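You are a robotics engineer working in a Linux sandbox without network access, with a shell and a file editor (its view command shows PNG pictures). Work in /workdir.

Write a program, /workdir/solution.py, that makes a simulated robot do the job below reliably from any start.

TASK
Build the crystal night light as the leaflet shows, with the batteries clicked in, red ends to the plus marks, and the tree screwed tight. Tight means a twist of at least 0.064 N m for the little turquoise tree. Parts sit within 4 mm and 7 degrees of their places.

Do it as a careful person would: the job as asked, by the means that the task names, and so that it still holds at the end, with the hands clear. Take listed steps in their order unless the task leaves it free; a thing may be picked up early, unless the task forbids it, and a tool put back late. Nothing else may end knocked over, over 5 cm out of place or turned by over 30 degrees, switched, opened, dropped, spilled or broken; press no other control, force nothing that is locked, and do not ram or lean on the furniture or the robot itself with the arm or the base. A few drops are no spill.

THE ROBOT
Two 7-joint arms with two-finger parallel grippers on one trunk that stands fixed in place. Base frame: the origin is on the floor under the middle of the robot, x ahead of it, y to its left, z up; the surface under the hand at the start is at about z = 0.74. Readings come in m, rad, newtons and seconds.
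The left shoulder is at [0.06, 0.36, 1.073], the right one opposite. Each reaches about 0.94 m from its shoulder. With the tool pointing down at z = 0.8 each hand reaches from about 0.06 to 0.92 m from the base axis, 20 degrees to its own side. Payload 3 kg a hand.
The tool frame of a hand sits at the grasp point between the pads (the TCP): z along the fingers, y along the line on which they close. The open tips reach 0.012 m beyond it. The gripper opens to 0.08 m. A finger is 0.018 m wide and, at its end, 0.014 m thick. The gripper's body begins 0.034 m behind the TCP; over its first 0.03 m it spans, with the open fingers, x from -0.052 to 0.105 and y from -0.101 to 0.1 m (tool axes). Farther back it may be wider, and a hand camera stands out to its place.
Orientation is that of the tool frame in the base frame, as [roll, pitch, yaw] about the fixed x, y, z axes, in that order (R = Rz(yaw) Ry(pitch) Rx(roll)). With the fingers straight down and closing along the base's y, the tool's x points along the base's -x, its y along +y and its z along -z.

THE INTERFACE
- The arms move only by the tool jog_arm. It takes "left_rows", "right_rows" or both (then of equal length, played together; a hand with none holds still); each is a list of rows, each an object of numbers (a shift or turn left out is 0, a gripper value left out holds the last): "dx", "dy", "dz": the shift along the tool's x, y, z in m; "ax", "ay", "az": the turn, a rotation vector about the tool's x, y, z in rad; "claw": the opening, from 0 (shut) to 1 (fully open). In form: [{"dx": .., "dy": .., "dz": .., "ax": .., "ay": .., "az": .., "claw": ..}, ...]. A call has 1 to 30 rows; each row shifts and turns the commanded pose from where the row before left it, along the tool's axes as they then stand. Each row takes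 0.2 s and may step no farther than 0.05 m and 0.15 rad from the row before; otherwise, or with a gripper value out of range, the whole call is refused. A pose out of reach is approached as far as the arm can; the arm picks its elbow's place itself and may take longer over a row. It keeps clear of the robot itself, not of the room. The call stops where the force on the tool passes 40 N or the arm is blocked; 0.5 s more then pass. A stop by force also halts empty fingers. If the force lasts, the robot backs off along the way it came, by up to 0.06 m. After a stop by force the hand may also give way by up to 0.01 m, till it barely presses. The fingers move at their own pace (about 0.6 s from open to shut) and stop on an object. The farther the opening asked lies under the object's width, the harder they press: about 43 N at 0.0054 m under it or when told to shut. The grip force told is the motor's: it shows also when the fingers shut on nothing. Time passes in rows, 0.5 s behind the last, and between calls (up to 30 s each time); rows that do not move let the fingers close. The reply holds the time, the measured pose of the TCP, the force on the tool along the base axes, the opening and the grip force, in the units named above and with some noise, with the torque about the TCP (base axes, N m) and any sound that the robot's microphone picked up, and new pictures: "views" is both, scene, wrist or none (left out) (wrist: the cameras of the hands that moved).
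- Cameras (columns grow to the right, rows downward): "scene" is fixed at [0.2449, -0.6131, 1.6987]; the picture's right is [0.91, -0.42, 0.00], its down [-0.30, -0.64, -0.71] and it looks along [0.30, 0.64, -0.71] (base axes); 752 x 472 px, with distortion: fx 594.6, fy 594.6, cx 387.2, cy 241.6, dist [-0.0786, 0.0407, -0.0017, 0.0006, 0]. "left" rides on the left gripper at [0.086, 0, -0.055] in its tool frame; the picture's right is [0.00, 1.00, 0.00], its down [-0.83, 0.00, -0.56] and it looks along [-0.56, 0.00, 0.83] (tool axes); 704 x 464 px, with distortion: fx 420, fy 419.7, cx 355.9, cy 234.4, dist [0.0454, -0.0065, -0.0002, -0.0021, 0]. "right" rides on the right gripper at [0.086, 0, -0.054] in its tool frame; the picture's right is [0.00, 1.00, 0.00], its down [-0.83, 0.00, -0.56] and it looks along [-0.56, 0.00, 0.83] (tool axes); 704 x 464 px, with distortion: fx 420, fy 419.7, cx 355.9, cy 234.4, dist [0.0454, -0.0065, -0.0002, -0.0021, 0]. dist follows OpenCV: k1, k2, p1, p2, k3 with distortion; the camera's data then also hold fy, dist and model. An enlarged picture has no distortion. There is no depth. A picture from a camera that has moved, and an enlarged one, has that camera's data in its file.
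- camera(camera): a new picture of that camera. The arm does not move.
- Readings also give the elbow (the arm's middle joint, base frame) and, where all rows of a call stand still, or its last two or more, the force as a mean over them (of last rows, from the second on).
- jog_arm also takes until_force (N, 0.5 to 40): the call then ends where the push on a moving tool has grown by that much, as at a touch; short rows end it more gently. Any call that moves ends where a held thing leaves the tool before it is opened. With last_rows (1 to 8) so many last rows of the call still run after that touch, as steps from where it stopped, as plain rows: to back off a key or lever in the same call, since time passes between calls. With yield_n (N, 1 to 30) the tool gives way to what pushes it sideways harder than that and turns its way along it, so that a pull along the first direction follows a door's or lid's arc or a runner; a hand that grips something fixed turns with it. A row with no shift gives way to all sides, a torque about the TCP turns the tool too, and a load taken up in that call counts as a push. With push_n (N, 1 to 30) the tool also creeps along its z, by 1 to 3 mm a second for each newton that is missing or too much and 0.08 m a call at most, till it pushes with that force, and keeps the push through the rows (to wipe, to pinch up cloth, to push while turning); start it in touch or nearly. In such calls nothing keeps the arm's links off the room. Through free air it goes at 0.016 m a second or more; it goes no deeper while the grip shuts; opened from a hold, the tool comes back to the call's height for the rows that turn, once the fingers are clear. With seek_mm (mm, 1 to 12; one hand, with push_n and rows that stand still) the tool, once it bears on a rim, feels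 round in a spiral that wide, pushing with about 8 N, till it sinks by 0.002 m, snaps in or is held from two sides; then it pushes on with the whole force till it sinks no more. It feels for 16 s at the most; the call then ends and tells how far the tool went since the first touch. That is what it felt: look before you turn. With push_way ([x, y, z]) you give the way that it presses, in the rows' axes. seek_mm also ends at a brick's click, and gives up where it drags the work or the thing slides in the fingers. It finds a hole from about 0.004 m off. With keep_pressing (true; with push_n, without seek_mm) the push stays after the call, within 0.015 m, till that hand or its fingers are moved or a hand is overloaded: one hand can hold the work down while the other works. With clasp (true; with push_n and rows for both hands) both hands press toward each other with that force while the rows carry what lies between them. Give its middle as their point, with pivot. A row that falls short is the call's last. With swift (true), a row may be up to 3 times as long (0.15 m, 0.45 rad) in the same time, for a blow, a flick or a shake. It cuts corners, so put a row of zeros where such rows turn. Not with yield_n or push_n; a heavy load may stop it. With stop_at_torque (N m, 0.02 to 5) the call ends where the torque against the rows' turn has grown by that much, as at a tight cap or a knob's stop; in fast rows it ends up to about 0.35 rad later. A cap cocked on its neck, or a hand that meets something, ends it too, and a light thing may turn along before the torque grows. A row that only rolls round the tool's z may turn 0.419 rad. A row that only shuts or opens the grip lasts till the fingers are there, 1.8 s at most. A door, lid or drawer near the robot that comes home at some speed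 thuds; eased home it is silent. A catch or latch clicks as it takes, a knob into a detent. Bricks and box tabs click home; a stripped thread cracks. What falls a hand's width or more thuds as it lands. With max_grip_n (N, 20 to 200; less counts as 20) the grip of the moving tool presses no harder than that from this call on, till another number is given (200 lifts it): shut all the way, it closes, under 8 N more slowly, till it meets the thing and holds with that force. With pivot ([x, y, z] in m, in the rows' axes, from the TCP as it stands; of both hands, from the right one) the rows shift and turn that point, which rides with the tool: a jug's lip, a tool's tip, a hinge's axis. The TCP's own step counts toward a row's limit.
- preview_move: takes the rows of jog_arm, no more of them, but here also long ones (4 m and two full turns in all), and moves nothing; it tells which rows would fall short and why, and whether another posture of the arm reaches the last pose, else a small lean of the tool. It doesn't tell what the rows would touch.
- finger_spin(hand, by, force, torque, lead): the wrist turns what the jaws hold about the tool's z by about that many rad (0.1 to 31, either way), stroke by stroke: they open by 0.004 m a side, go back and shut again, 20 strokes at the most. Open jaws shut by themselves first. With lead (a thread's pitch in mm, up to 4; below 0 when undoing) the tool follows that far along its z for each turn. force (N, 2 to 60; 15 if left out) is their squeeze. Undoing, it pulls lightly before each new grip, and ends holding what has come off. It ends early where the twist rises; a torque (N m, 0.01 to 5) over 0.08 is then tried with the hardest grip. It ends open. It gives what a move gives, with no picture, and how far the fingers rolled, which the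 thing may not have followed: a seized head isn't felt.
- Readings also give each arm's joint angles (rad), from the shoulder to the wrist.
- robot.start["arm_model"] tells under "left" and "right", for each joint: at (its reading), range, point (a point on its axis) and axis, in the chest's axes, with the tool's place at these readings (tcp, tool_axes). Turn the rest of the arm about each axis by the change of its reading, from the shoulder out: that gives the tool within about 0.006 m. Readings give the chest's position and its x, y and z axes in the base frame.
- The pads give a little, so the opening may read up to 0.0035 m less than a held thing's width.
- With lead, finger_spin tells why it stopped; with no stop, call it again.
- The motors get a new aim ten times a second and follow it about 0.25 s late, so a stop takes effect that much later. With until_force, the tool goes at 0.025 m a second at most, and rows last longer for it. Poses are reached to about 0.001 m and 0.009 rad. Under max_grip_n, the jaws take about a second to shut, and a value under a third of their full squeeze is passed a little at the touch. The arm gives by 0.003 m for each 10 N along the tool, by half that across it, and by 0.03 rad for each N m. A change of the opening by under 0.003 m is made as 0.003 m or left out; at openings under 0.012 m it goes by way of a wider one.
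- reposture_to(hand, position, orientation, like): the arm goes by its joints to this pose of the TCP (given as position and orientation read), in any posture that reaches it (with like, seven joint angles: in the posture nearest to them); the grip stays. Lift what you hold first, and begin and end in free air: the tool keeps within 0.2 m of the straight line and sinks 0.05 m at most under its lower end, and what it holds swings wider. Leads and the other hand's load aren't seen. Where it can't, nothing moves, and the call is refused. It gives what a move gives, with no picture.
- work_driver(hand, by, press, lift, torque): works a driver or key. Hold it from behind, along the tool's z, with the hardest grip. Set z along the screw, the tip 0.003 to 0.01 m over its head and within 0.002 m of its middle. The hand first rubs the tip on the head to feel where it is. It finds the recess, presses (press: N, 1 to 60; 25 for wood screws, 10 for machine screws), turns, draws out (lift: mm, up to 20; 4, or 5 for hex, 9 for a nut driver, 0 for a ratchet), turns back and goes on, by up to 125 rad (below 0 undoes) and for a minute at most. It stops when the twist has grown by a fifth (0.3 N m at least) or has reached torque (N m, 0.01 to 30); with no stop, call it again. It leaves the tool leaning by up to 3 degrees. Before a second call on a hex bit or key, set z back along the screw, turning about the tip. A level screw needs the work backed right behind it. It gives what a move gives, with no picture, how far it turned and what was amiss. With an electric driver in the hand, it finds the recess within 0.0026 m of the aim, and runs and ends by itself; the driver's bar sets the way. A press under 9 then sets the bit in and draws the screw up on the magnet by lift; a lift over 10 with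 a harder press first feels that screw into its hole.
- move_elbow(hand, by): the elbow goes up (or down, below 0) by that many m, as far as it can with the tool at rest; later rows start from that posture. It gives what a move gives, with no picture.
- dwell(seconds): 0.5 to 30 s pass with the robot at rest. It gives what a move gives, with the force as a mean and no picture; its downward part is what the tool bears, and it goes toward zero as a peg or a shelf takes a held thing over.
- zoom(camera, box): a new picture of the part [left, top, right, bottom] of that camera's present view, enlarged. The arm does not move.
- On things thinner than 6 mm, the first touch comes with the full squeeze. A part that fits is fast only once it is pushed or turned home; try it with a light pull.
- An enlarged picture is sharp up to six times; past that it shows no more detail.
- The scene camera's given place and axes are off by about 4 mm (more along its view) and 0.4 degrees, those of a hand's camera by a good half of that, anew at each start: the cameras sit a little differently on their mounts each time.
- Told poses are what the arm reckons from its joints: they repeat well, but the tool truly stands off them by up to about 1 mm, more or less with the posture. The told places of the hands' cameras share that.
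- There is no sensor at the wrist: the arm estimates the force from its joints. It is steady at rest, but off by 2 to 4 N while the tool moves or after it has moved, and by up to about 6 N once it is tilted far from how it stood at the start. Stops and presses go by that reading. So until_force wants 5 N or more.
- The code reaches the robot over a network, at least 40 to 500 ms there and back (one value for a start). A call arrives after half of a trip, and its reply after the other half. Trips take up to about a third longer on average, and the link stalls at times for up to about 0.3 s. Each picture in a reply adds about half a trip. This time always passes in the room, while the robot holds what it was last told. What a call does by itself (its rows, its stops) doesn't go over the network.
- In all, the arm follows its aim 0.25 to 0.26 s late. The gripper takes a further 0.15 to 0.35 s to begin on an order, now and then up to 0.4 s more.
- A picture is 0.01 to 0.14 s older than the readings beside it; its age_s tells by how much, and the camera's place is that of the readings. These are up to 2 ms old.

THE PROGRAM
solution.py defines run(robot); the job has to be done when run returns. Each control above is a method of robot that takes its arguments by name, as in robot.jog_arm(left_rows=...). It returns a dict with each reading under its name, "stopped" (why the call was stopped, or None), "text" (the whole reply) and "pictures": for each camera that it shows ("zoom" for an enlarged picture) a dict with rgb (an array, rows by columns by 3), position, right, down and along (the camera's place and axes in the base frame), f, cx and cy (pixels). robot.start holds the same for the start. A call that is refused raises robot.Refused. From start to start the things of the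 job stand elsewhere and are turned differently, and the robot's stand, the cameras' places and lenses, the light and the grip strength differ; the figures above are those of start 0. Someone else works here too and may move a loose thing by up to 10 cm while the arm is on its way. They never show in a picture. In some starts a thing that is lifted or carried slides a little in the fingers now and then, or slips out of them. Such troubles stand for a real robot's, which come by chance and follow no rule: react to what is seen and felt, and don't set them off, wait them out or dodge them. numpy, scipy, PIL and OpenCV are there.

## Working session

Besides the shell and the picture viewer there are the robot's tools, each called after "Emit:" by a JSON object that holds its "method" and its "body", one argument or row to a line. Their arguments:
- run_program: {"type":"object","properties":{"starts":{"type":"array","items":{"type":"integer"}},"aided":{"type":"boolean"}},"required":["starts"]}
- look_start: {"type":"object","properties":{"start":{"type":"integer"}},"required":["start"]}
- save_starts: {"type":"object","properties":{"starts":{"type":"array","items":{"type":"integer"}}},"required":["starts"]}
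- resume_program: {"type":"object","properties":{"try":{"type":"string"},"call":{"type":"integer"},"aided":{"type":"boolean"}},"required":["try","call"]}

Start 0 reads:
time_s: 0.0
left_position: [0.4521, 0.3586, 1.0711]
left_orientation: [-3.142, 0.0, 3.142]
left_ft_force: [0.0, 0.0, 0.0]
left_wrist_torque: [0.0, 0.0, 0.0]
left_width: 0.08
left_grip_force: 0.1
left_joint angles: [0.023, -0.478, -0.017, 2.553, -0.009, 1.066, 0.01]
left_elbow: [-0.0119, 0.363, 1.3919]
right_position: [0.5194, -0.0323, 1.0457]
right_orientation: [-3.141, 0.0, -3.14]
right_ft_force: [0.0, 0.0, 0.0]
right_wrist_torque: [0.0, 0.0, 0.0]
right_width: 0.08
right_grip_force: 0.0
right_joint angles: [0.546, 0.073, 0.075, 2.046, -0.007, 1.023, 0.623]
right_elbow: [0.147, -0.3001, 1.3819]
chest position: [0.0001, 0.0, 1.0729]
chest axes: [[1.0, 0.0004, 0.0], [-0.0004, 1.0, 0.0], [0.0, 0.0, 1.0]]
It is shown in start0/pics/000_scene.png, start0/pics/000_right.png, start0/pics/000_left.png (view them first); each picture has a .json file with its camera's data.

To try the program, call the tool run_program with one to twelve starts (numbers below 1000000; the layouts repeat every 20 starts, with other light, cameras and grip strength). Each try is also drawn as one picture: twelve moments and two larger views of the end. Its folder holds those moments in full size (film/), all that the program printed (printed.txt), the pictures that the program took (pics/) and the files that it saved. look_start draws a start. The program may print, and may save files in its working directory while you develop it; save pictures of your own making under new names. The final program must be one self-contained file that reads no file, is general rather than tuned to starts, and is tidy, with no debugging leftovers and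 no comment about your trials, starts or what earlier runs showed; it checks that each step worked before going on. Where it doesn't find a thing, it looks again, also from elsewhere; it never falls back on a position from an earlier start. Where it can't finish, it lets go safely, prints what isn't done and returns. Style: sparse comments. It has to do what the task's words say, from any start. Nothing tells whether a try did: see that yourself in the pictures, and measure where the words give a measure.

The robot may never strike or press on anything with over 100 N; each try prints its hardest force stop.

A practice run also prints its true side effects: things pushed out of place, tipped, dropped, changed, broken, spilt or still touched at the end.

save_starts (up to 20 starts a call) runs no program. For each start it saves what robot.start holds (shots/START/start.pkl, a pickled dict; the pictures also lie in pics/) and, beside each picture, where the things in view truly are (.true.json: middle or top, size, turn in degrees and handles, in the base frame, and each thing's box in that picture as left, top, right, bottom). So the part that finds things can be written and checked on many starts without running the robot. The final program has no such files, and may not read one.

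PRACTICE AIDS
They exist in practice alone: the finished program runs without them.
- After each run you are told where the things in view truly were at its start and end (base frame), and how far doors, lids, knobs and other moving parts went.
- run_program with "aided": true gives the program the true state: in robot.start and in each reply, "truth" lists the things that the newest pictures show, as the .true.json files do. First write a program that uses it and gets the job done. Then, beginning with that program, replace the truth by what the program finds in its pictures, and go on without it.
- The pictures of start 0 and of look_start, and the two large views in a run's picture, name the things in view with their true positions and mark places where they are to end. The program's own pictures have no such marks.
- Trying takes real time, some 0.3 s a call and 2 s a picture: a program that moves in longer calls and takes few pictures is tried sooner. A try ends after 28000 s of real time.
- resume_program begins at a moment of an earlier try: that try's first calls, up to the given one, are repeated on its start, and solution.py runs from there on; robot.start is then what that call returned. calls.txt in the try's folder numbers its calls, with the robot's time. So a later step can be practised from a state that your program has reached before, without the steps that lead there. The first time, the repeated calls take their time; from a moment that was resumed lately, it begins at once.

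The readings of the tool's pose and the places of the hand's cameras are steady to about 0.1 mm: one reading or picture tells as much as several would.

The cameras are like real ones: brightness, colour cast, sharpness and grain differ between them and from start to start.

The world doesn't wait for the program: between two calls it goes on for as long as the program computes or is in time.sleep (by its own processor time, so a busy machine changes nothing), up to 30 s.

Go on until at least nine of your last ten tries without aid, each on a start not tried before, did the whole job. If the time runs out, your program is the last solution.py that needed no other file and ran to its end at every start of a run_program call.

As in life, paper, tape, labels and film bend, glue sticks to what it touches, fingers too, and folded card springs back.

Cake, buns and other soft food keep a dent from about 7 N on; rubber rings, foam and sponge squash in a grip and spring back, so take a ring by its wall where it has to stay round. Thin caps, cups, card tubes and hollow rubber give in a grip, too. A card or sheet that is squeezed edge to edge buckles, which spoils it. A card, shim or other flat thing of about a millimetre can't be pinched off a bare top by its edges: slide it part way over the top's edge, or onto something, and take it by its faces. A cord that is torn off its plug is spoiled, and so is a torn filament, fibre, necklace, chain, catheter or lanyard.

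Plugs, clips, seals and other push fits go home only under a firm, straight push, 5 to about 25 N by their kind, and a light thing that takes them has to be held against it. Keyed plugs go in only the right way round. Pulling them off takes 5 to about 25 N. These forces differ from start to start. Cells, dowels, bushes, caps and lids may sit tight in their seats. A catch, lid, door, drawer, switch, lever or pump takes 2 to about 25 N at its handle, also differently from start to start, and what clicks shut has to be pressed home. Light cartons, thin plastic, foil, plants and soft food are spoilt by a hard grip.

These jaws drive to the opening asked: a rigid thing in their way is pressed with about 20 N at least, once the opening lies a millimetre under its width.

```bash
cd /workdir; ls -laR . | head -50; cat start0/pics/*.json; nproc; free -g; python3 -c "import cv2, scipy, numpy, sys; print(cv2.__version__, scipy.__version__, numpy.__version__, sys.version)"
```

```text
.:
total 16
drwxr-xr-x  4 agent agent 4096 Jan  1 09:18 .
drwxr-xr-x 22 root  root  4096 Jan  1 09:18 ..
drwxr-xr-x  2 agent agent 4096 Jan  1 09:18 pics
drwxr-xr-x  3 agent agent 4096 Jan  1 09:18 start0

./pics:
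total 8
drwxr-xr-x 2 agent agent 4096 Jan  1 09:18 .
drwxr-xr-x 4 agent agent 4096 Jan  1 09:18 ..

./start0:
total 12
drwxr-xr-x 3 agent agent 4096 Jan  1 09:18 .
drwxr-xr-x 4 agent agent 4096 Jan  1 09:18 ..
drwxr-xr-x 2 agent agent 4096 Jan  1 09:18 pics

./start0/pics:
total 1480
drwxr-xr-x 2 agent agent   4096 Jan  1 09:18 .
drwxr-xr-x 3 agent agent   4096 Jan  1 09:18 ..
-rw-r--r-- 1 agent agent    274 Jan  1  1970 000_left.json
-rw-r--r-- 1 agent agent 501382 Jan  1  1970 000_left.png
-rw-r--r-- 1 agent agent    278 Jan  1  1970 000_right.json
-rw-r--r-- 1 agent agent 390575 Jan  1  1970 000_right.png
-rw-r--r-- 1 agent agent    276 Jan  1  1970 000_scene.json
-rw-r--r-- 1 agent agent 597168 Jan  1  1970 000_scene.png
{"position": [0.366, 0.3577, 1.1251], "right": [0.0003, 1.0, -0.0015], "down": [0.8261, 0.0006, 0.5635], "along": [0.5636, -0.0014, -0.8261], "f": 420.0, "cx": 355.9, "cy": 234.4, "fy": 419.7, "dist": [0.0454, -0.0065, -0.0002, -0.0021, 0], "model": "radial", "age_s": 0.03}{"position": [0.4335, -0.0325, 1.1002], "right": [-0.0012, 1.0, -0.0012], "down": [0.8259, 0.0017, 0.5638], "along": [0.5638, -0.0002, -0.8259], "f": 420.0, "cx": 355.9, "cy": 234.4, "fy": 419.7, "dist": [0.0454, -0.0065, -0.0002, -0.0021, 0], "model": "radial", "age_s": 0.022}{"position": [0.2449, -0.6131, 1.6987], "right": [0.908, -0.4189, 0.0], "down": [-0.2966, -0.6431, -0.706], "along": [0.2957, 0.6411, -0.7082], "f": 594.6, "cx": 387.2, "cy": 241.6, "fy": 594.6, "dist": [-0.0786, 0.0407, -0.0017, 0.0006, 0], "model": "radial", "age_s": 0.115}2
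               total        used        free      shared  buff/cache   available
Mem:               3           0           3           0           0           3
Swap:              0           0           0
4.12.0 1.16.1 2.3.5 3.13.15 (main, Aug  5 2026, 12:25:43) [GCC 15.3.0]
```

View /workdir/start0/pics/000_scene.png

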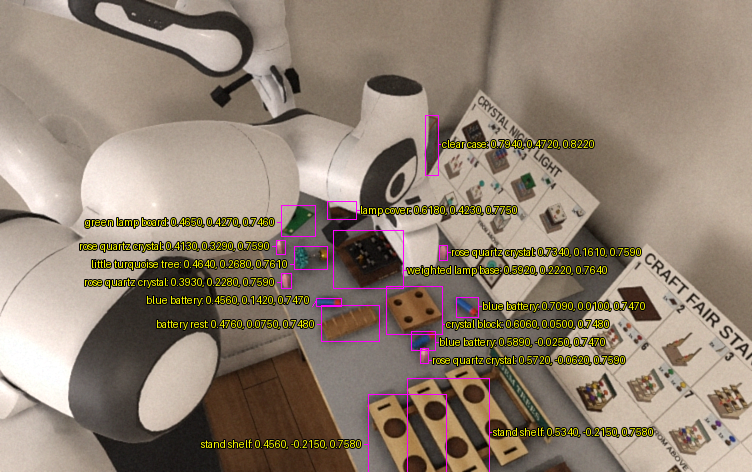

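View /workdir/start0/pics/000_right.png

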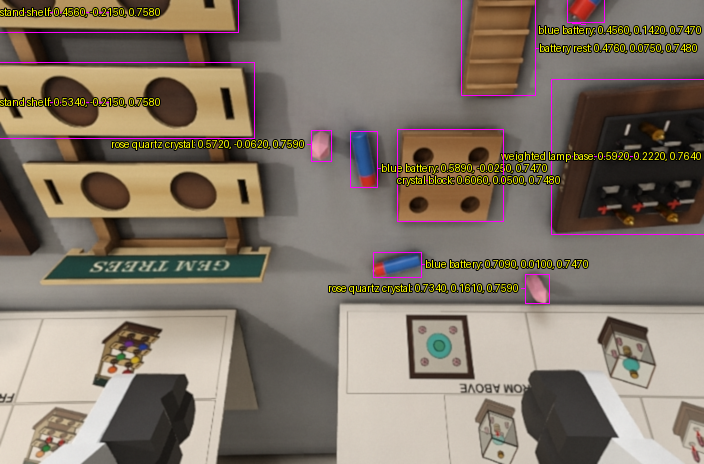

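View /workdir/start0/pics/000_left.png

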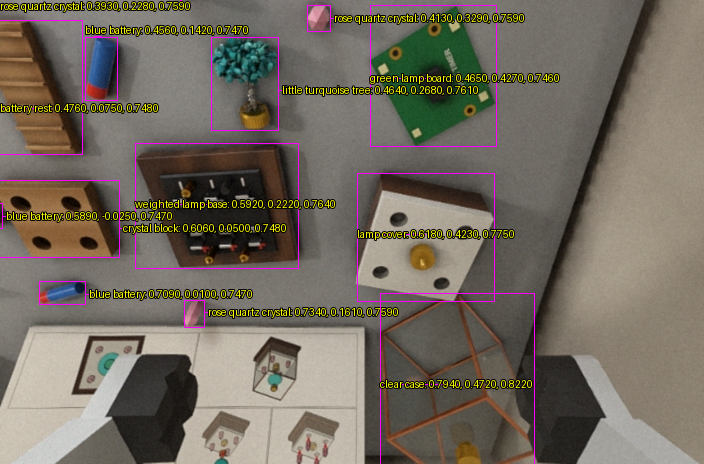

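Emit:
{"method": "save_starts", "body": {
  "starts": [0,1,2,3,4,5,6,7,8,9,10,11,12,13,14,15,16,17,18,19]
}}

```text
shots/0: start.pkl, pics/000_scene.true.json, pics/000_right.true.json, pics/000_left.true.json
shots/1: start.pkl, pics/000_scene.true.json, pics/000_right.true.json, pics/000_left.true.json
shots/2: start.pkl, pics/000_scene.true.json, pics/000_right.true.json, pics/000_left.true.json
shots/3: start.pkl, pics/000_scene.true.json, pics/000_right.true.json, pics/000_left.true.json
shots/4: start.pkl, pics/000_scene.true.json, pics/000_right.true.json, pics/000_left.true.json
shots/5: start.pkl, pics/000_scene.true.json, pics/000_right.true.json, pics/000_left.true.json
shots/6: start.pkl, pics/000_scene.true.json, pics/000_right.true.json, pics/000_left.true.json
shots/7: start.pkl, pics/000_scene.true.json, pics/000_right.true.json, pics/000_left.true.json
shots/8: start.pkl, pics/000_scene.true.json, pics/000_right.true.json, pics/000_left.true.json
shots/9: start.pkl, pics/000_scene.true.json, pics/000_right.true.json, pics/000_left.true.json
shots/10: start.pkl, pics/000_scene.true.json, pics/000_right.true.json, pics/000_left.true.json
shots/11: start.pkl, pics/000_scene.true.json, pics/000_right.true.json, pics/000_left.true.json
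shots/12: start.pkl, pics/000_scene.true.json, pics/000_right.true.json, pics/000_left.true.json
shots/13: start.pkl, pics/000_scene.true.json, pics/000_right.true.json, pics/000_left.true.json
shots/14: start.pkl, pics/000_scene.true.json, pics/000_right.true.json, pics/000_left.true.json
shots/15: start.pkl, pics/000_scene.true.json, pics/000_right.true.json, pics/000_left.true.json
shots/16: start.pkl, pics/000_scene.true.json, pics/000_right.true.json, pics/000_left.true.json
shots/17: start.pkl, pics/000_scene.true.json, pics/000_right.true.json, pics/000_left.true.json
shots/18: start.pkl, pics/000_scene.true.json, pics/000_right.true.json, pics/000_left.true.json
shots/19: start.pkl, pics/000_scene.true.json, pics/000_right.true.json, pics/000_left.true.json
```

```bash
cd /workdir; ls shots/0 shots/0/pics; cat shots/0/pics/000_scene.true.json; echo; cat shots/0/pics/000_left.true.json; python3 -c "
import pickle
d=pickle.load(open('shots/0/start.pkl','rb'))
for k,v in d.items():
    if k=='pictures':
        for c,p in v.items(): print(c,{a:(b if a!='rgb' else b.shape) for a,b in p.items()})
    else: print(k,':',v)
"
```

```text
shots/0:
pics
start.pkl

shots/0/pics:
000_left.json
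000_left.png
000_left.true.json
000_right.json
000_right.png
000_right.true.json
000_scene.json
000_scene.png
000_scene.true.json
{"time_s": 0.0, "things": [{"name": "weighted lamp base", "centre": [0.592, 0.222, 0.764], "size": [0.132, 0.132, 0.048], "yaw": 4.0, "tilt": 0, "foot_top_z": [0.74, 0.788], "box": [333, 230, 403, 288]}, {"name": "green lamp board", "centre": [0.465, 0.427, 0.746], "size": [0.09, 0.08, 0.012], "yaw": -149.0, "tilt": 0, "foot_top_z": [0.74, 0.752], "box": [281, 205, 315, 236]}, {"name": "lamp cover", "centre": [0.618, 0.423, 0.775], "size": [0.108, 0.108, 0.071], "yaw": -103.0, "tilt": 0, "foot_top_z": [0.74, 0.811], "box": [327, 201, 356, 219]}, {"name": "rose quartz crystal", "centre": [0.413, 0.329, 0.759], "size": [0.014, 0.016, 0.038], "yaw": 55.0, "tilt": 0, "foot_top_z": [0.74, 0.778], "box": [276, 240, 285, 254]}, {"name": "rose quartz crystal", "centre": [0.393, 0.228, 0.759], "size": [0.014, 0.016, 0.038], "yaw": -120.0, "tilt": 0, "foot_top_z": [0.74, 0.778], "box": [281, 273, 291, 288]}, {"name": "rose quartz crystal", "centre": [0.734, 0.161, 0.759], "size": [0.014, 0.016, 0.038], "yaw": -49.0, "tilt": 0, "foot_top_z": [0.74, 0.778], "box": [439, 245, 447, 260]}, {"name": "rose quartz crystal", "centre": [0.572, -0.062, 0.759], "size": [0.014, 0.016, 0.038], "yaw": 94.0, "tilt": 0, "foot_top_z": [0.74, 0.778], "box": [420, 348, 428, 363]}, {"name": "clear case", "centre": [0.794, 0.472, 0.822], "size": [0.116, 0.116, 0.164], "yaw": -51.0, "tilt": 0, "foot_top_z": [0.74, 0.904], "box": [425, 115, 438, 175]}, {"name": "blue battery", "centre": [0.456, 0.142, 0.747], "size": [0.05, 0.014, 0.014], "yaw": -29.0, "tilt": 97, "foot_top_z": [0.739, 0.755], "box": [316, 298, 341, 306]}, {"name": "blue battery", "centre": [0.709, 0.01, 0.747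], "size": [0.05, 0.014, 0.014], "yaw": -71.0, "tilt": 0, "foot_top_z": [0.74, 0.754], "box": [456, 297, 478, 317]}, {"name": "blue battery", "centre": [0.589, -0.025, 0.747], "size": [0.05, 0.014, 0.014], "yaw": 12.0, "tilt": 0, "foot_top_z": [0.74, 0.754], "box": [411, 331, 435, 350]}, {"name": "little turquoise tree", "centre": [0.464, 0.268, 0.761], "size": [0.052, 0.052, 0.069], "yaw": -2.0, "tilt": 75, "foot_top_z": [0.727, 0.795], "box": [294, 246, 327, 269]}, {"name": "crystal block", "centre": [0.606, 0.05, 0.748], "size": [0.084, 0.084, 0.017], "yaw": -90.0, "tilt": 0, "foot_top_z": [0.74, 0.757], "box": [386, 286, 442, 334]}, {"name": "battery rest", "centre": [0.476, 0.075, 0.748], "size": [0.04, 0.11, 0.016], "yaw": -90.0, "tilt": 0, "foot_top_z": [0.74, 0.756], "box": [321, 305, 379, 341]}, {"name": "stand shelf", "centre": [0.534, -0.215, 0.758], "size": [0.194, 0.052, 0.009], "yaw": -90.0, "tilt": 0, "foot_top_z": [0.754, 0.763], "box": [407, 378, 489, 487]}, {"name": "stand shelf", "centre": [0.456, -0.215, 0.758], "size": [0.194, 0.052, 0.009], "yaw": -90.0, "tilt": 0, "foot_top_z": [0.754, 0.763], "box": [368, 394, 446, 491]}]}
{"time_s": 0.0, "things": [{"name": "weighted lamp base", "centre": [0.592, 0.222, 0.764], "size": [0.132, 0.132, 0.048], "yaw": 4.0, "tilt": 0, "foot_top_z": [0.74, 0.788], "box": [135, 143, 298, 268]}, {"name": "green lamp board", "centre": [0.465, 0.427, 0.746], "size": [0.09, 0.08, 0.012], "yaw": -149.0, "tilt": 0, "foot_top_z": [0.74, 0.752], "box": [370, 5, 496, 146]}, {"name": "lamp cover", "centre": [0.618, 0.423, 0.775], "size": [0.108, 0.108, 0.071], "yaw": -103.0, "tilt": 0, "foot_top_z": [0.74, 0.811], "box": [357, 173, 494, 301]}, {"name": "rose quartz crystal", "centre": [0.413, 0.329, 0.759], "size": [0.014, 0.016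, 0.038], "yaw": 55.0, "tilt": 0, "foot_top_z": [0.74, 0.778], "box": [307, 5, 330, 31]}, {"name": "rose quartz crystal", "centre": [0.393, 0.228, 0.759], "size": [0.014, 0.016, 0.038], "yaw": -120.0, "tilt": 0, "foot_top_z": [0.74, 0.778], "box": [173, -4, 189, -2]}, {"name": "rose quartz crystal", "centre": [0.734, 0.161, 0.759], "size": [0.014, 0.016, 0.038], "yaw": -49.0, "tilt": 0, "foot_top_z": [0.74, 0.778], "box": [184, 300, 204, 327]}, {"name": "rose quartz crystal", "centre": [0.572, -0.062, 0.759], "size": [0.014, 0.016, 0.038], "yaw": 94.0, "tilt": 0, "foot_top_z": [0.74, 0.778]}, {"name": "clear case", "centre": [0.794, 0.472, 0.822], "size": [0.116, 0.116, 0.164], "yaw": -51.0, "tilt": 0, "foot_top_z": [0.74, 0.904], "box": [380, 293, 534, 472]}, {"name": "blue battery", "centre": [0.456, 0.142, 0.747], "size": [0.05, 0.014, 0.014], "yaw": -29.0, "tilt": 97, "foot_top_z": [0.739, 0.755], "box": [85, 37, 117, 100]}, {"name": "blue battery", "centre": [0.709, 0.01, 0.747], "size": [0.05, 0.014, 0.014], "yaw": -71.0, "tilt": 0, "foot_top_z": [0.74, 0.754], "box": [39, 281, 85, 304]}, {"name": "blue battery", "centre": [0.589, -0.025, 0.747], "size": [0.05, 0.014, 0.014], "yaw": 12.0, "tilt": 0, "foot_top_z": [0.74, 0.754], "box": [-13, 203, 2, 228]}, {"name": "little turquoise tree", "centre": [0.464, 0.268, 0.761], "size": [0.052, 0.052, 0.069], "yaw": -2.0, "tilt": 75, "foot_top_z": [0.727, 0.795], "box": [211, 37, 278, 130]}, {"name": "crystal block", "centre": [0.606, 0.05, 0.748], "size": [0.084, 0.084, 0.017], "yaw": -90.0, "tilt": 0, "foot_top_z": [0.74, 0.757], "box": [-7, 180, 119, 257]}, {"name": "battery rest", "centre": [0.476, 0.075, 0.748], "size": [0.04, 0.11, 0.016], "yaw": -90.0, "tilt": 0, "foot_top_z": [0.74, 0.756], "box": [-16, 20, 82, 154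]}, {"name": "stand shelf", "centre": [0.534, -0.215, 0.758], "size": [0.194, 0.052, 0.009], "yaw": -90.0, "tilt": 0, "foot_top_z": [0.754, 0.763]}, {"name": "stand shelf", "centre": [0.456, -0.215, 0.758], "size": [0.194, 0.052, 0.009], "yaw": -90.0, "tilt": 0, "foot_top_z": [0.754, 0.763]}]}stopped : None
text : time_s: 0.0
left_position: [0.4521, 0.3586, 1.0711]
left_orientation: [-3.142, 0.0, 3.142]
left_ft_force: [0.0, 0.0, 0.0]
left_wrist_torque: [0.0, 0.0, 0.0]
left_width: 0.08
left_grip_force: 0.1
left_joint angles: [0.023, -0.478, -0.017, 2.553, -0.009, 1.066, 0.01]
left_elbow: [-0.0119, 0.363, 1.3919]
right_position: [0.5194, -0.0323, 1.0457]
right_orientation: [-3.141, 0.0, -3.14]
right_ft_force: [0.0, 0.0, 0.0]
right_wrist_torque: [0.0, 0.0, 0.0]
right_width: 0.08
right_grip_force: 0.0
right_joint angles: [0.546, 0.073, 0.075, 2.046, -0.007, 1.023, 0.623]
right_elbow: [0.147, -0.3001, 1.3819]
chest position: [0.0001, 0.0, 1.0729]
chest axes: [[1.0, 0.0004, 0.0], [-0.0004, 1.0, 0.0], [0.0, 0.0, 1.0]]
time_s : 0.0
left_position : [0.4521, 0.3586, 1.0711]
left_orientation : [-3.142, 0.0, 3.142]
left_ft_force : [0.0, 0.0, 0.0]
left_wrist_torque : [0.0, 0.0, 0.0]
left_width : 0.08
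left_grip_force : 0.1
left_joint angles : [0.023, -0.478, -0.017, 2.553, -0.009, 1.066, 0.01]
left_elbow : [-0.0119, 0.363, 1.3919]
right_position : [0.5194, -0.0323, 1.0457]
right_orientation : [-3.141, 0.0, -3.14]
right_ft_force : [0.0, 0.0, 0.0]
right_wrist_torque : [0.0, 0.0, 0.0]
right_width : 0.08
right_grip_force : 0.0
right_joint angles : [0.546, 0.073, 0.075, 2.046, -0.007, 1.023, 0.623]
right_elbow : [0.147, -0.3001, 1.3819]
chest position : [0.0001, 0.0, 1.0729]
chest axes : [[1.0, 0.0004, 0.0], [-0.0004, 1.0, 0.0], [0.0, 0.0, 1.0]]
scene {'position': array([ 0.2449, -0.6131,  1.6987]), 'right': array([ 0.908 , -0.4189,  0.    ]), 'down': array([-0.2966, -0.6431, -0.706 ]), 'along': array([ 0.2957,  0.6411, -0.7082]), 'f': 594.6, 'cx': 387.2, 'cy': 241.6, 'fy': 594.6, 'dist': array([-0.0786,  0.0407, -0.0017,  0.0006,  0.    ]), 'model': 'radial', 'age_s': 0.115, 'rgb': (472, 752, 3)}
right {'position': array([ 0.4335, -0.0325,  1.1002]), 'right': array([-0.0012,  1.    , -0.0012]), 'down': array([0.8259, 0.0017, 0.5638]), 'along': array([ 5.638e-01, -2.000e-04, -8.259e-01]), 'f': 420.0, 'cx': 355.9, 'cy': 234.4, 'fy': 419.7, 'dist': array([ 0.0454, -0.0065, -0.0002, -0.0021,  0.    ]), 'model': 'radial', 'age_s': 0.022, 'rgb': (464, 704, 3)}
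left {'position': array([0.366 , 0.3577, 1.1251]), 'right': array([ 3.0e-04,  1.0e+00, -1.5e-03]), 'down': array([8.261e-01, 6.000e-04, 5.635e-01]), 'along': array([ 0.5636, -0.0014, -0.8261]), 'f': 420.0, 'cx': 355.9, 'cy': 234.4, 'fy': 419.7, 'dist': array([ 0.0454, -0.0065, -0.0002, -0.0021,  0.    ]), 'model': 'radial', 'age_s': 0.03, 'rgb': (464, 704, 3)}
arm_model : {'left': {'at': [0.02217, -0.47735, -0.01693, 2.55272, -0.00908, 1.06622, 0.011], 'range': [[-2.86234, 2.86234], [-1.72788, 1.72788], [-2.86234, 2.86234], [0.10472, 3.03687], [-2.86234, 2.86234], [-0.57596, 3.12414], [-3.64774, 2.07694]], 'point': [[0.06, 0.36, 0.0], [0.06, 0.36, 0.0], [-0.0852, 0.3632, 0.2807], [-0.0119, 0.363, 0.3186], [0.3641, 0.3594, 0.2051], [0.3641, 0.3594, 0.2051], [0.4521, 0.3584, 0.0981]], 'axis': [[0.0, 0.0, -1.0], [0.0222, 0.9998, 0.0], [0.4593, -0.0102, -0.8882], [0.0071, 0.9999, -0.0078], [-0.8753, 0.01, 0.4835], [0.0115, 0.9999, 0.0002], [0.0, -0.0002, 1.0]], 'slides': [False, False, False, False, False, False, False], 'tcp': [0.4521, 0.3585, -0.0019], 'tool_axes': [[-1.0, 0.0005, 0.0], [0.0005, 1.0, 0.0002], [0.0, 0.0002, -1.0]]}, 'right': {'at': [0.54576, 0.0733, 0.07522, 2.04553, -0.00628, 1.02241, 0.62326], 'range': [[-2.86234, 2.86234], [-1.72788, 1.72788], [-2.86234, 2.86234], [0.10472, 3.03687], [-2.86234, 2.86234], [-0.57596, 3.12414], [-3.64774, 2.07694]], 'point': [[0.06, -0.36, 0.0], [0.06, -0.36, 0.0], [0.0798, -0.348, 0.3152], [0.1467, -0.3001, 0.3091], [0.4479, -0.0839, 0.1796], [0.4479, -0.0839, 0.1796], [0.5193, -0.0324, 0.0727]], 'axis': [[0.0, 0.0, 1.0], [-0.5191, 0.8547, 0.0], [0.0625, 0.038, 0.9973], [-0.5817, 0.8134, 0.0055], [0.6928, 0.4989, -0.5207], [-0.5843, 0.8115, 0.0002], [0.0006, 0.0006, -1.0]], 'slides': [False, False, False, False, False, False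, False], 'tcp': [0.5194, -0.0323, -0.0273], 'tool_axes': [[-1.0, -0.0009, -0.0006], [-0.0009, 1.0, 0.0006], [0.0006, 0.0006, -1.0]]}}
```

```bash
cd /workdir; mkdir -p tmp; python3 -c "
import cv2, numpy as np
for g in range(4):
    ims=[cv2.imread(f'shots/{i}/pics/000_scene.png') for i in range(g*6,min(20,g*6+6))]
    while len(ims)<6: ims.append(ims[0]*0)
    for i,im in enumerate(ims): cv2.putText(im,str(g*6+i),(10,30),0,1,(0,0,255),2)
    cv2.imwrite(f'tmp/sc{g}.jpg',np.vstack([np.hstack(ims[0:2]),np.hstack(ims[2:4]),np.hstack(ims[4:6])]))
"
```

```text
(no output)
```

View /workdir/tmp/sc0.jpg

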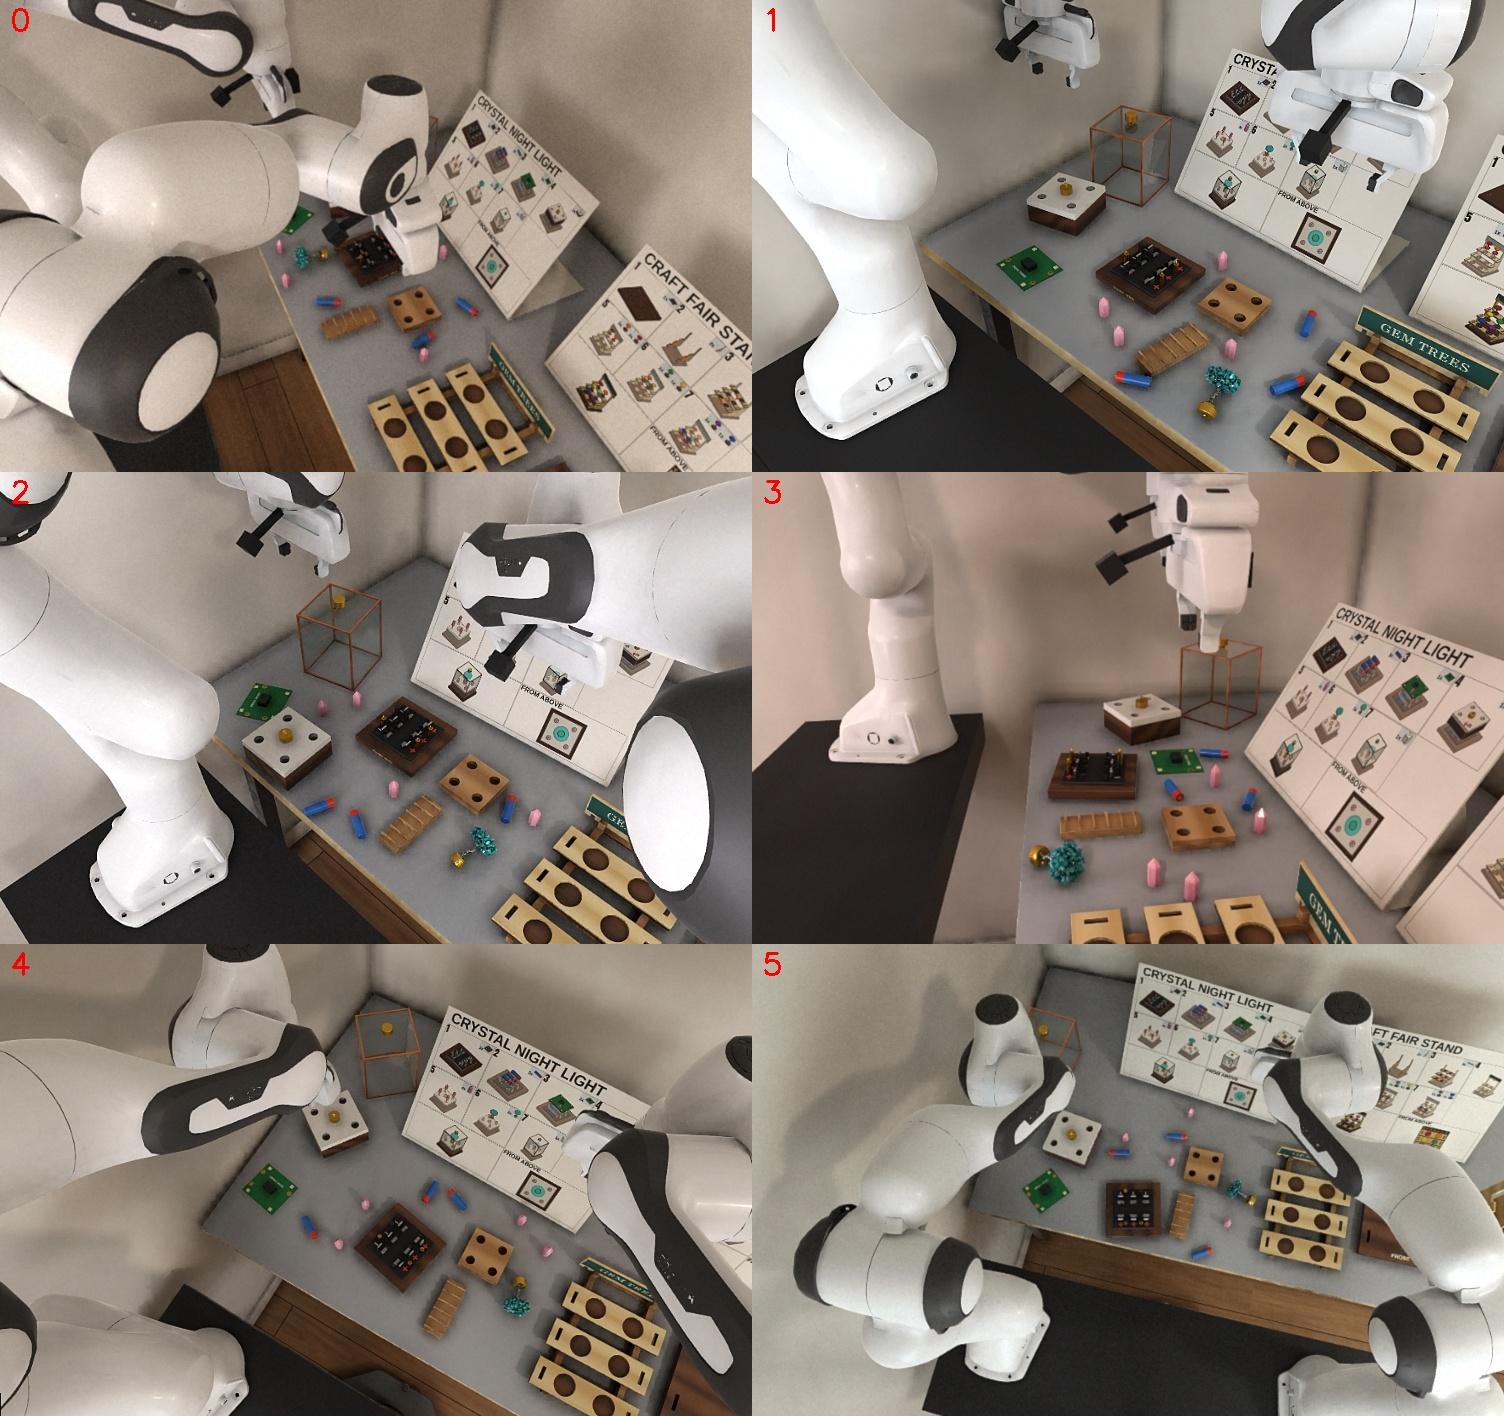

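```bash
cd /workdir; cat > tmp/tr.py <<'E'
import json,pickle,numpy as np
for s in range(20):
    T={}
    for c in ['scene','left','right']:
        for t in json.load(open(f'shots/{s}/pics/000_{c}.true.json'))['things']:
            T[(t['name'],tuple(t['centre']))]=t
    d=pickle.load(open(f'shots/{s}/start.pkl','rb'))
    print('==',s,d['left_position'],d['right_position'],d['pictures']['scene']['position'])
    print('; '.join(f"{t['name'].split()[-1]} {t['centre'][0]:.3f},{t['centre'][1]:.3f},{t['centre'][2]:.3f} y{t['yaw']:.0f} t{t['tilt']}" for t in T.values() if 'stand' not in t['name']))
E
python3 tmp/tr.py
```

```text
== 0 [0.4521, 0.3586, 1.0711] [0.5194, -0.0323, 1.0457] [ 0.2449 -0.6131  1.6987]
base 0.592,0.222,0.764 y4 t0; board 0.465,0.427,0.746 y-149 t0; cover 0.618,0.423,0.775 y-103 t0; crystal 0.413,0.329,0.759 y55 t0; crystal 0.393,0.228,0.759 y-120 t0; crystal 0.734,0.161,0.759 y-49 t0; crystal 0.572,-0.062,0.759 y94 t0; case 0.794,0.472,0.822 y-51 t0; battery 0.456,0.142,0.747 y-29 t97; battery 0.709,0.010,0.747 y-71 t0; battery 0.589,-0.025,0.747 y12 t0; tree 0.464,0.268,0.761 y-2 t75; block 0.606,0.050,0.748 y-90 t0; rest 0.476,0.075,0.748 y-90 t0
== 1 [0.5001, 0.4883, 1.0018] [0.4824, -0.049, 1.0295] [-0.1231 -0.2534  1.3825]
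base 0.426,0.199,0.764 y-91 t0; board 0.308,0.374,0.746 y-97 t0; cover 0.462,0.439,0.775 y13 t0; crystal 0.526,0.123,0.759 y-154 t0; crystal 0.371,0.002,0.759 y45 t0; crystal 0.283,0.141,0.759 y-109 t0; crystal 0.312,0.198,0.759 y-174 t0; case 0.619,0.414,0.822 y-169 t0; battery 0.375,-0.092,0.747 y-28 t98; battery 0.500,-0.057,0.747 y12 t0; battery 0.243,0.077,0.747 y117 t0; tree 0.291,-0.029,0.761 y119 t76; block 0.456,0.050,0.748 y-90 t0; sign 0.531,-0.215,0.779 y-90 t0; rest 0.411,-0.215,0.754 y-90 t0
== 2 [0.4393, 0.4773, 1.0315] [0.482, 0.0545, 1.0223] [-0.0745 -0.2031  1.5543]
base 0.458,0.256,0.764 y-88 t0; board 0.337,0.516,0.746 y-153 t0; cover 0.284,0.378,0.775 y-178 t0; crystal 0.351,0.188,0.759 y-12 t0; crystal 0.455,0.380,0.759 y56 t0; crystal 0.466,-0.015,0.759 y-149 t0; crystal 0.395,0.410,0.759 y-178 t0; case 0.518,0.485,0.822 y105 t0; battery 0.247,0.255,0.747 y-21 t100; battery 0.267,0.187,0.747 y61 t0; battery 0.456,0.028,0.747 y23 t0; tree 0.347,0.020,0.761 y95 t76; block 0.456,0.100,0.748 y-90 t0; leaflet 0.687,0.149,0.873 y-85 t0; rest 0.326,0.125,0.748 y-90 t0; sign 0.531,-0.165,0.779 y-90 t0
== 3 [0.5287, 0.3337, 1.0606] [0.4815, -0.0587, 1.0377] [ 0.3381 -0.6417  1.175 ]
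base 0.378,0.168,0.764 y171 t0; board 0.520,0.217,0.746 y89 t0; cover 0.481,0.360,0.775 y112 t0; crystal 0.429,-0.104,0.759 y-56 t0; crystal 0.468,-0.136,0.759 y15 t0; crystal 0.564,0.123,0.759 y-79 t0; crystal 0.592,-0.013,0.759 y-112 t0; case 0.650,0.417,0.822 y41 t0; battery 0.602,0.062,0.747 y62 t98; battery 0.590,0.225,0.747 y-18 t0; battery 0.495,0.106,0.747 y-80 t0; tree 0.314,-0.068,0.761 y147 t76; block 0.506,0.000,0.748 y-90 t0; rest 0.376,0.025,0.748 y-90 t0; sign 0.581,-0.265,0.779 y-90 t0
== 4 [0.5146, 0.4191, 1.0237] [0.5824, -0.1019, 1.0806] [0.2109 0.0527 1.6928]
base 0.439,0.157,0.764 y-103 t0; board 0.415,0.458,0.746 y80 t0; cover 0.606,0.410,0.775 y-125 t0; crystal 0.383,0.266,0.759 y158 t0; crystal 0.607,-0.031,0.759 y101 t0; crystal 0.481,0.262,0.759 y-150 t0; crystal 0.572,-0.103,0.759 y137 t0; case 0.789,0.385,0.822 y40 t0; battery 0.384,0.336,0.747 y-121 t100; battery 0.587,0.103,0.747 y65 t0; battery 0.573,0.160,0.747 y175 t0; tree 0.462,-0.087,0.761 y12 t75; sign 0.581,-0.265,0.779 y-90 t0; leaflet 0.747,0.063,0.873 y-93 t0; block 0.506,0.000,0.748 y-90 t0
== 5 [0.4995, 0.3935, 1.0135] [0.5862, -0.132, 1.0767] [0.0445 0.0498 2.0712]
base 0.360,0.142,0.764 y-166 t0; board 0.359,0.361,0.746 y141 t0; cover 0.496,0.327,0.775 y-98 t0; crystal 0.638,0.062,0.759 y-174 t0; crystal 0.381,-0.083,0.759 y103 t0; crystal 0.500,0.080,0.759 y141 t0; crystal 0.535,0.205,0.759 y-1 t0; case 0.698,0.441,0.822 y-95 t0; battery 0.495,0.209,0.747 y102 t97; battery 0.298,-0.040,0.747 y-57 t0; battery 0.570,0.081,0.747 y-79 t0; tree 0.457,-0.103,0.761 y-156 t77; sign 0.581,-0.265,0.779 y-90 t0; leaflet 0.781,0.043,0.873 y-96 t0; block 0.506,0.000,0.748 y-90 t0
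== 6 [0.4918, 0.3608, 0.9892] [0.6234, -0.1488, 1.0307] [ 0.3699 -0.5709  1.3807]
base 0.470,0.161,0.764 y118 t0; board 0.304,0.365,0.746 y163 t0; cover 0.446,0.402,0.775 y-168 t0; crystal 0.251,0.073,0.759 y-144 t0; crystal 0.287,0.252,0.759 y-90 t0; crystal 0.427,-0.090,0.759 y46 t0; crystal 0.548,0.012,0.747 y-14 t90; case 0.668,0.430,0.822 y84 t0; battery 0.241,-0.092,0.747 y-85 t97; battery 0.498,-0.098,0.747 y69 t0; battery 0.279,0.361,0.749 y86 t0; tree 0.325,0.151,0.761 y101 t75; sign 0.531,-0.265,0.779 y-90 t0; leaflet 0.718,0.114,0.873 y-76 t0; block 0.471,-0.002,0.748 y-95 t0
== 7 [0.4399, 0.539, 0.9891] [0.6644, -0.028, 1.0881] [-0.2702 -0.2774  1.7515]
base 0.369,0.263,0.764 y81 t0; board 0.298,0.421,0.746 y-100 t0; cover 0.428,0.459,0.775 y5 t0; crystal 0.587,0.294,0.759 y-75 t0; crystal 0.486,0.275,0.759 y-97 t0; crystal 0.510,0.014,0.759 y71 t0; crystal 0.471,0.016,0.759 y-79 t0; case 0.664,0.484,0.822 y171 t0; battery 0.365,0.076,0.747 y152 t98; battery 0.484,0.217,0.747 y115 t0; battery 0.317,0.397,0.749 y-98 t0; tree 0.557,0.156,0.761 y123 t76; leaflet 0.742,0.181,0.873 y-97 t0; sign 0.531,-0.165,0.779 y-90 t0; leaflet 0.720,-0.330,0.873 y-90 t0
== 8 [0.4989, 0.4079, 1.0717] [0.536, -0.1093, 1.0453] [ 0.0349 -0.1915  1.5006]
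base 0.589,0.217,0.764 y89 t0; board 0.467,0.434,0.746 y107 t0; cover 0.612,0.432,0.775 y-65 t0; crystal 0.393,0.019,0.759 y-47 t0; crystal 0.419,0.339,0.759 y45 t0; crystal 0.402,0.214,0.759 y-111 t0; crystal 0.467,0.205,0.759 y85 t0; case 0.782,0.432,0.822 y-116 t0; battery 0.410,0.160,0.747 y-122 t98; battery 0.503,-0.086,0.747 y31 t0; battery 0.432,0.272,0.747 y134 t0; tree 0.465,-0.006,0.761 y85 t75; rest 0.561,-0.215,0.754 y-90 t0
== 9 [0.4805, 0.3321, 0.982] [0.481, -0.0629, 1.0406] [ 0.1519 -0.4963  1.1809]
base 0.597,0.197,0.764 y-87 t0; board 0.458,0.380,0.746 y-88 t0; cover 0.609,0.400,0.775 y144 t0; crystal 0.720,0.007,0.759 y-21 t0; crystal 0.464,0.236,0.759 y-59 t0; crystal 0.685,-0.019,0.759 y67 t0; crystal 0.683,0.058,0.759 y87 t0; case 0.799,0.490,0.822 y-81 t0; battery 0.415,0.428,0.747 y18 t31; battery 0.414,0.166,0.747 y-44 t22; battery 0.625,-0.084,0.747 y-26 t0; tree 0.463,0.005,0.761 y89 t76; rest 0.443,0.125,0.748 y-88 t0; block 0.606,0.050,0.748 y-90 t0
== 10 [0.4453, 0.4341, 1.0829] [0.5602, -0.0243, 1.0094] [0.2972 0.2698 1.7397]
base 0.543,0.196,0.764 y168 t0; board 0.419,0.345,0.746 y-96 t0; cover 0.557,0.403,0.775 y2 t0; crystal 0.411,0.133,0.759 y-29 t0; crystal 0.362,0.094,0.759 y-102 t0; crystal 0.593,0.072,0.759 y96 t0; crystal 0.403,-0.051,0.759 y-70 t0; case 0.732,0.400,0.822 y-146 t0; battery 0.429,-0.113,0.747 y168 t96; battery 0.365,0.184,0.747 y-49 t0; battery 0.392,0.342,0.749 y-106 t0; tree 0.543,-0.098,0.761 y37 t75; block 0.556,0.000,0.748 y-90 t0; rest 0.426,0.025,0.748 y-90 t0; leaflet 0.801,0.067,0.873 y-89 t0; sign 0.631,-0.265,0.779 y-90 t0
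== 11 [0.4038, 0.3876, 1.0454] [0.4064, -0.0586, 1.0613] [ 0.1224 -0.4681  1.3332]
base 0.473,0.173,0.764 y90 t0; board 0.344,0.451,0.746 y-73 t0; cover 0.480,0.351,0.775 y-76 t0; crystal 0.594,0.259,0.759 y-75 t0; crystal 0.335,0.292,0.759 y-89 t0; crystal 0.466,-0.109,0.759 y35 t0; crystal 0.585,0.023,0.759 y52 t0; case 0.655,0.386,0.822 y82 t0; battery 0.336,0.139,0.747 y-145 t98; battery 0.364,0.209,0.747 y-49 t0; battery 0.379,0.314,0.747 y123 t0; tree 0.383,-0.062,0.761 y174 t76; rest 0.376,0.025,0.748 y-90 t0; block 0.506,0.000,0.748 y-90 t0
== 12 [0.581, 0.239, 1.074] [0.6433, -0.2509, 0.9865] [ 0.2075 -0.261   1.6086]
base 0.503,0.209,0.764 y-14 t0; board 0.434,0.375,0.746 y174 t0; cover 0.565,0.373,0.775 y-97 t0; crystal 0.486,-0.075,0.759 y-115 t0; crystal 0.704,0.175,0.759 y77 t0; crystal 0.499,0.082,0.759 y-88 t0; crystal 0.481,-0.132,0.759 y62 t0; case 0.768,0.422,0.822 y44 t0; battery 0.613,-0.090,0.747 y-153 t97; battery 0.684,-0.091,0.747 y7 t0; battery 0.650,0.258,0.747 y143 t0; tree 0.669,0.088,0.761 y-125 t76; sign 0.681,-0.265,0.779 y-90 t0; rest 0.561,-0.265,0.754 y-90 t0
== 13 [0.5194, 0.3401, 1.0491] [0.6119, -0.1408, 1.0009] [0.2584 0.0408 1.7611]
base 0.583,0.190,0.764 y-86 t0; board 0.452,0.375,0.746 y-71 t0; cover 0.600,0.397,0.775 y-38 t0; crystal 0.480,0.175,0.759 y84 t0; crystal 0.711,0.086,0.759 y19 t0; crystal 0.475,-0.041,0.759 y157 t0; crystal 0.680,0.004,0.759 y-53 t0; case 0.807,0.429,0.822 y155 t0; battery 0.440,0.094,0.747 y-73 t100; battery 0.407,-0.101,0.747 y-7 t0; battery 0.445,0.333,0.749 y-40 t0; tree 0.666,-0.097,0.761 y11 t75; sign 0.681,-0.265,0.779 y-90 t0; rest 0.561,-0.265,0.754 y-90 t0
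== 14 [0.4239, 0.353, 1.0301] [0.4831, -0.0453, 1.0338] [0.154  0.1381 1.7208]
base 0.560,0.213,0.764 y-10 t0; board 0.393,0.286,0.746 y-7 t0; cover 0.530,0.443,0.775 y128 t0; crystal 0.512,0.333,0.759 y-148 t0; crystal 0.666,0.103,0.759 y14 t0; crystal 0.357,0.212,0.759 y-150 t0; crystal 0.517,0.097,0.759 y108 t0; case 0.748,0.402,0.822 y-21 t0; battery 0.383,0.283,0.760 y52 t0; battery 0.364,-0.064,0.747 y-6 t97; battery 0.416,0.111,0.747 y159 t0; tree 0.561,-0.092,0.761 y95 t75; block 0.556,0.000,0.748 y-90 t0; rest 0.426,0.025,0.748 y-90 t0
== 15 [0.5195, 0.3476, 0.9961] [0.5899, -0.1287, 0.9906] [0.2031 0.1509 1.7332]
base 0.538,0.169,0.764 y-97 t0; board 0.340,0.225,0.746 y94 t0; cover 0.409,0.361,0.775 y-63 t0; crystal 0.411,0.142,0.759 y140 t0; crystal 0.409,0.200,0.759 y-9 t0; crystal 0.374,0.149,0.759 y76 t0; crystal 0.453,-0.107,0.759 y25 t0; case 0.683,0.419,0.822 y12 t0; battery 0.295,0.108,0.747 y-118 t98; battery 0.556,-0.087,0.747 y27 t0; battery 0.291,0.013,0.747 y121 t0; tree 0.340,-0.071,0.761 y48 t75; sign 0.581,-0.265,0.779 y-90 t0; block 0.506,0.000,0.748 y-90 t0; rest 0.461,-0.265,0.754 y-90 t0
== 16 [0.4757, 0.2584, 0.9888] [0.6705, -0.1931, 0.9884] [ 0.1693 -0.6158  1.3471]
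base 0.362,0.141,0.764 y3 t0; board 0.345,0.410,0.746 y155 t0; cover 0.531,0.323,0.775 y-98 t0; crystal 0.577,-0.050,0.759 y-9 t0; crystal 0.527,0.043,0.759 y-150 t0; crystal 0.495,0.225,0.759 y-119 t0; crystal 0.260,0.084,0.759 y-63 t0; case 0.686,0.402,0.822 y-70 t0; battery 0.422,-0.107,0.747 y-76 t97; battery 0.257,0.028,0.747 y89 t0; battery 0.259,0.190,0.747 y86 t0; tree 0.317,-0.071,0.761 y64 t75; sign 0.531,-0.265,0.779 y-90 t0; leaflet 0.720,-0.430,0.873 y-90 t0; leaflet 0.734,0.081,0.873 y-83 t0
== 17 [0.5202, 0.4243, 1.0648] [0.5601, -0.016, 1.0433] [-0.0901 -0.2522  1.4382]
base 0.425,0.279,0.764 y-87 t0; board 0.296,0.425,0.746 y-91 t0; cover 0.427,0.432,0.775 y177 t0; crystal 0.297,0.018,0.759 y-61 t0; crystal 0.566,0.199,0.759 y75 t0; crystal 0.540,0.165,0.759 y-88 t0; crystal 0.269,0.077,0.759 y123 t0; case 0.579,0.517,0.822 y93 t0; battery 0.538,0.295,0.747 y-121 t121; battery 0.494,0.005,0.747 y-46 t0; battery 0.331,0.270,0.747 y-97 t0; tree 0.273,0.264,0.761 y-39 t76; sign 0.531,-0.165,0.779 y-90 t0; leaflet 0.727,0.137,0.873 y-100 t0; block 0.456,0.100,0.748 y-90 t0
== 18 [0.3973, 0.4916, 1.0928] [0.5285, 0.0969, 0.9956] [0.1925 0.3583 1.762 ]
base 0.330,0.185,0.764 y-96 t0; board 0.319,0.411,0.746 y-70 t0; cover 0.529,0.271,0.775 y-171 t0; crystal 0.342,0.324,0.759 y57 t0; crystal 0.581,-0.045,0.759 y138 t0; crystal 0.568,0.106,0.759 y139 t0; crystal 0.435,0.249,0.759 y-63 t0; case 0.573,0.464,0.822 y87 t0; battery 0.526,0.150,0.747 y78 t93; battery 0.289,0.040,0.747 y-166 t0; battery 0.305,0.438,0.749 y14 t0; tree 0.281,-0.021,0.761 y83 t75; block 0.456,0.050,0.748 y-90 t0; leaflet 0.726,0.173,0.873 y-92 t0; rest 0.326,0.075,0.748 y-90 t0; sign 0.531,-0.215,0.779 y-90 t0
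== 19 [0.577, 0.3842, 1.0559] [0.4787, -0.0786, 1.0601] [ 0.3366 -0.4387  1.5014]
base 0.551,0.145,0.764 y-90 t0; board 0.486,0.368,0.746 y-146 t0; cover 0.645,0.296,0.775 y-69 t0; crystal 0.433,0.186,0.759 y-146 t0; crystal 0.443,-0.087,0.759 y159 t0; crystal 0.684,-0.133,0.759 y-129 t0; crystal 0.519,-0.091,0.759 y-100 t0; case 0.841,0.406,0.822 y-8 t0; battery 0.404,0.107,0.747 y-19 t100; battery 0.687,0.065,0.747 y-86 t0; battery 0.475,0.010,0.759 y65 t0; tree 0.576,-0.104,0.761 y109 t76; rest 0.488,-0.008,0.748 y-117 t0; block 0.606,0.000,0.748 y-90 t0
```

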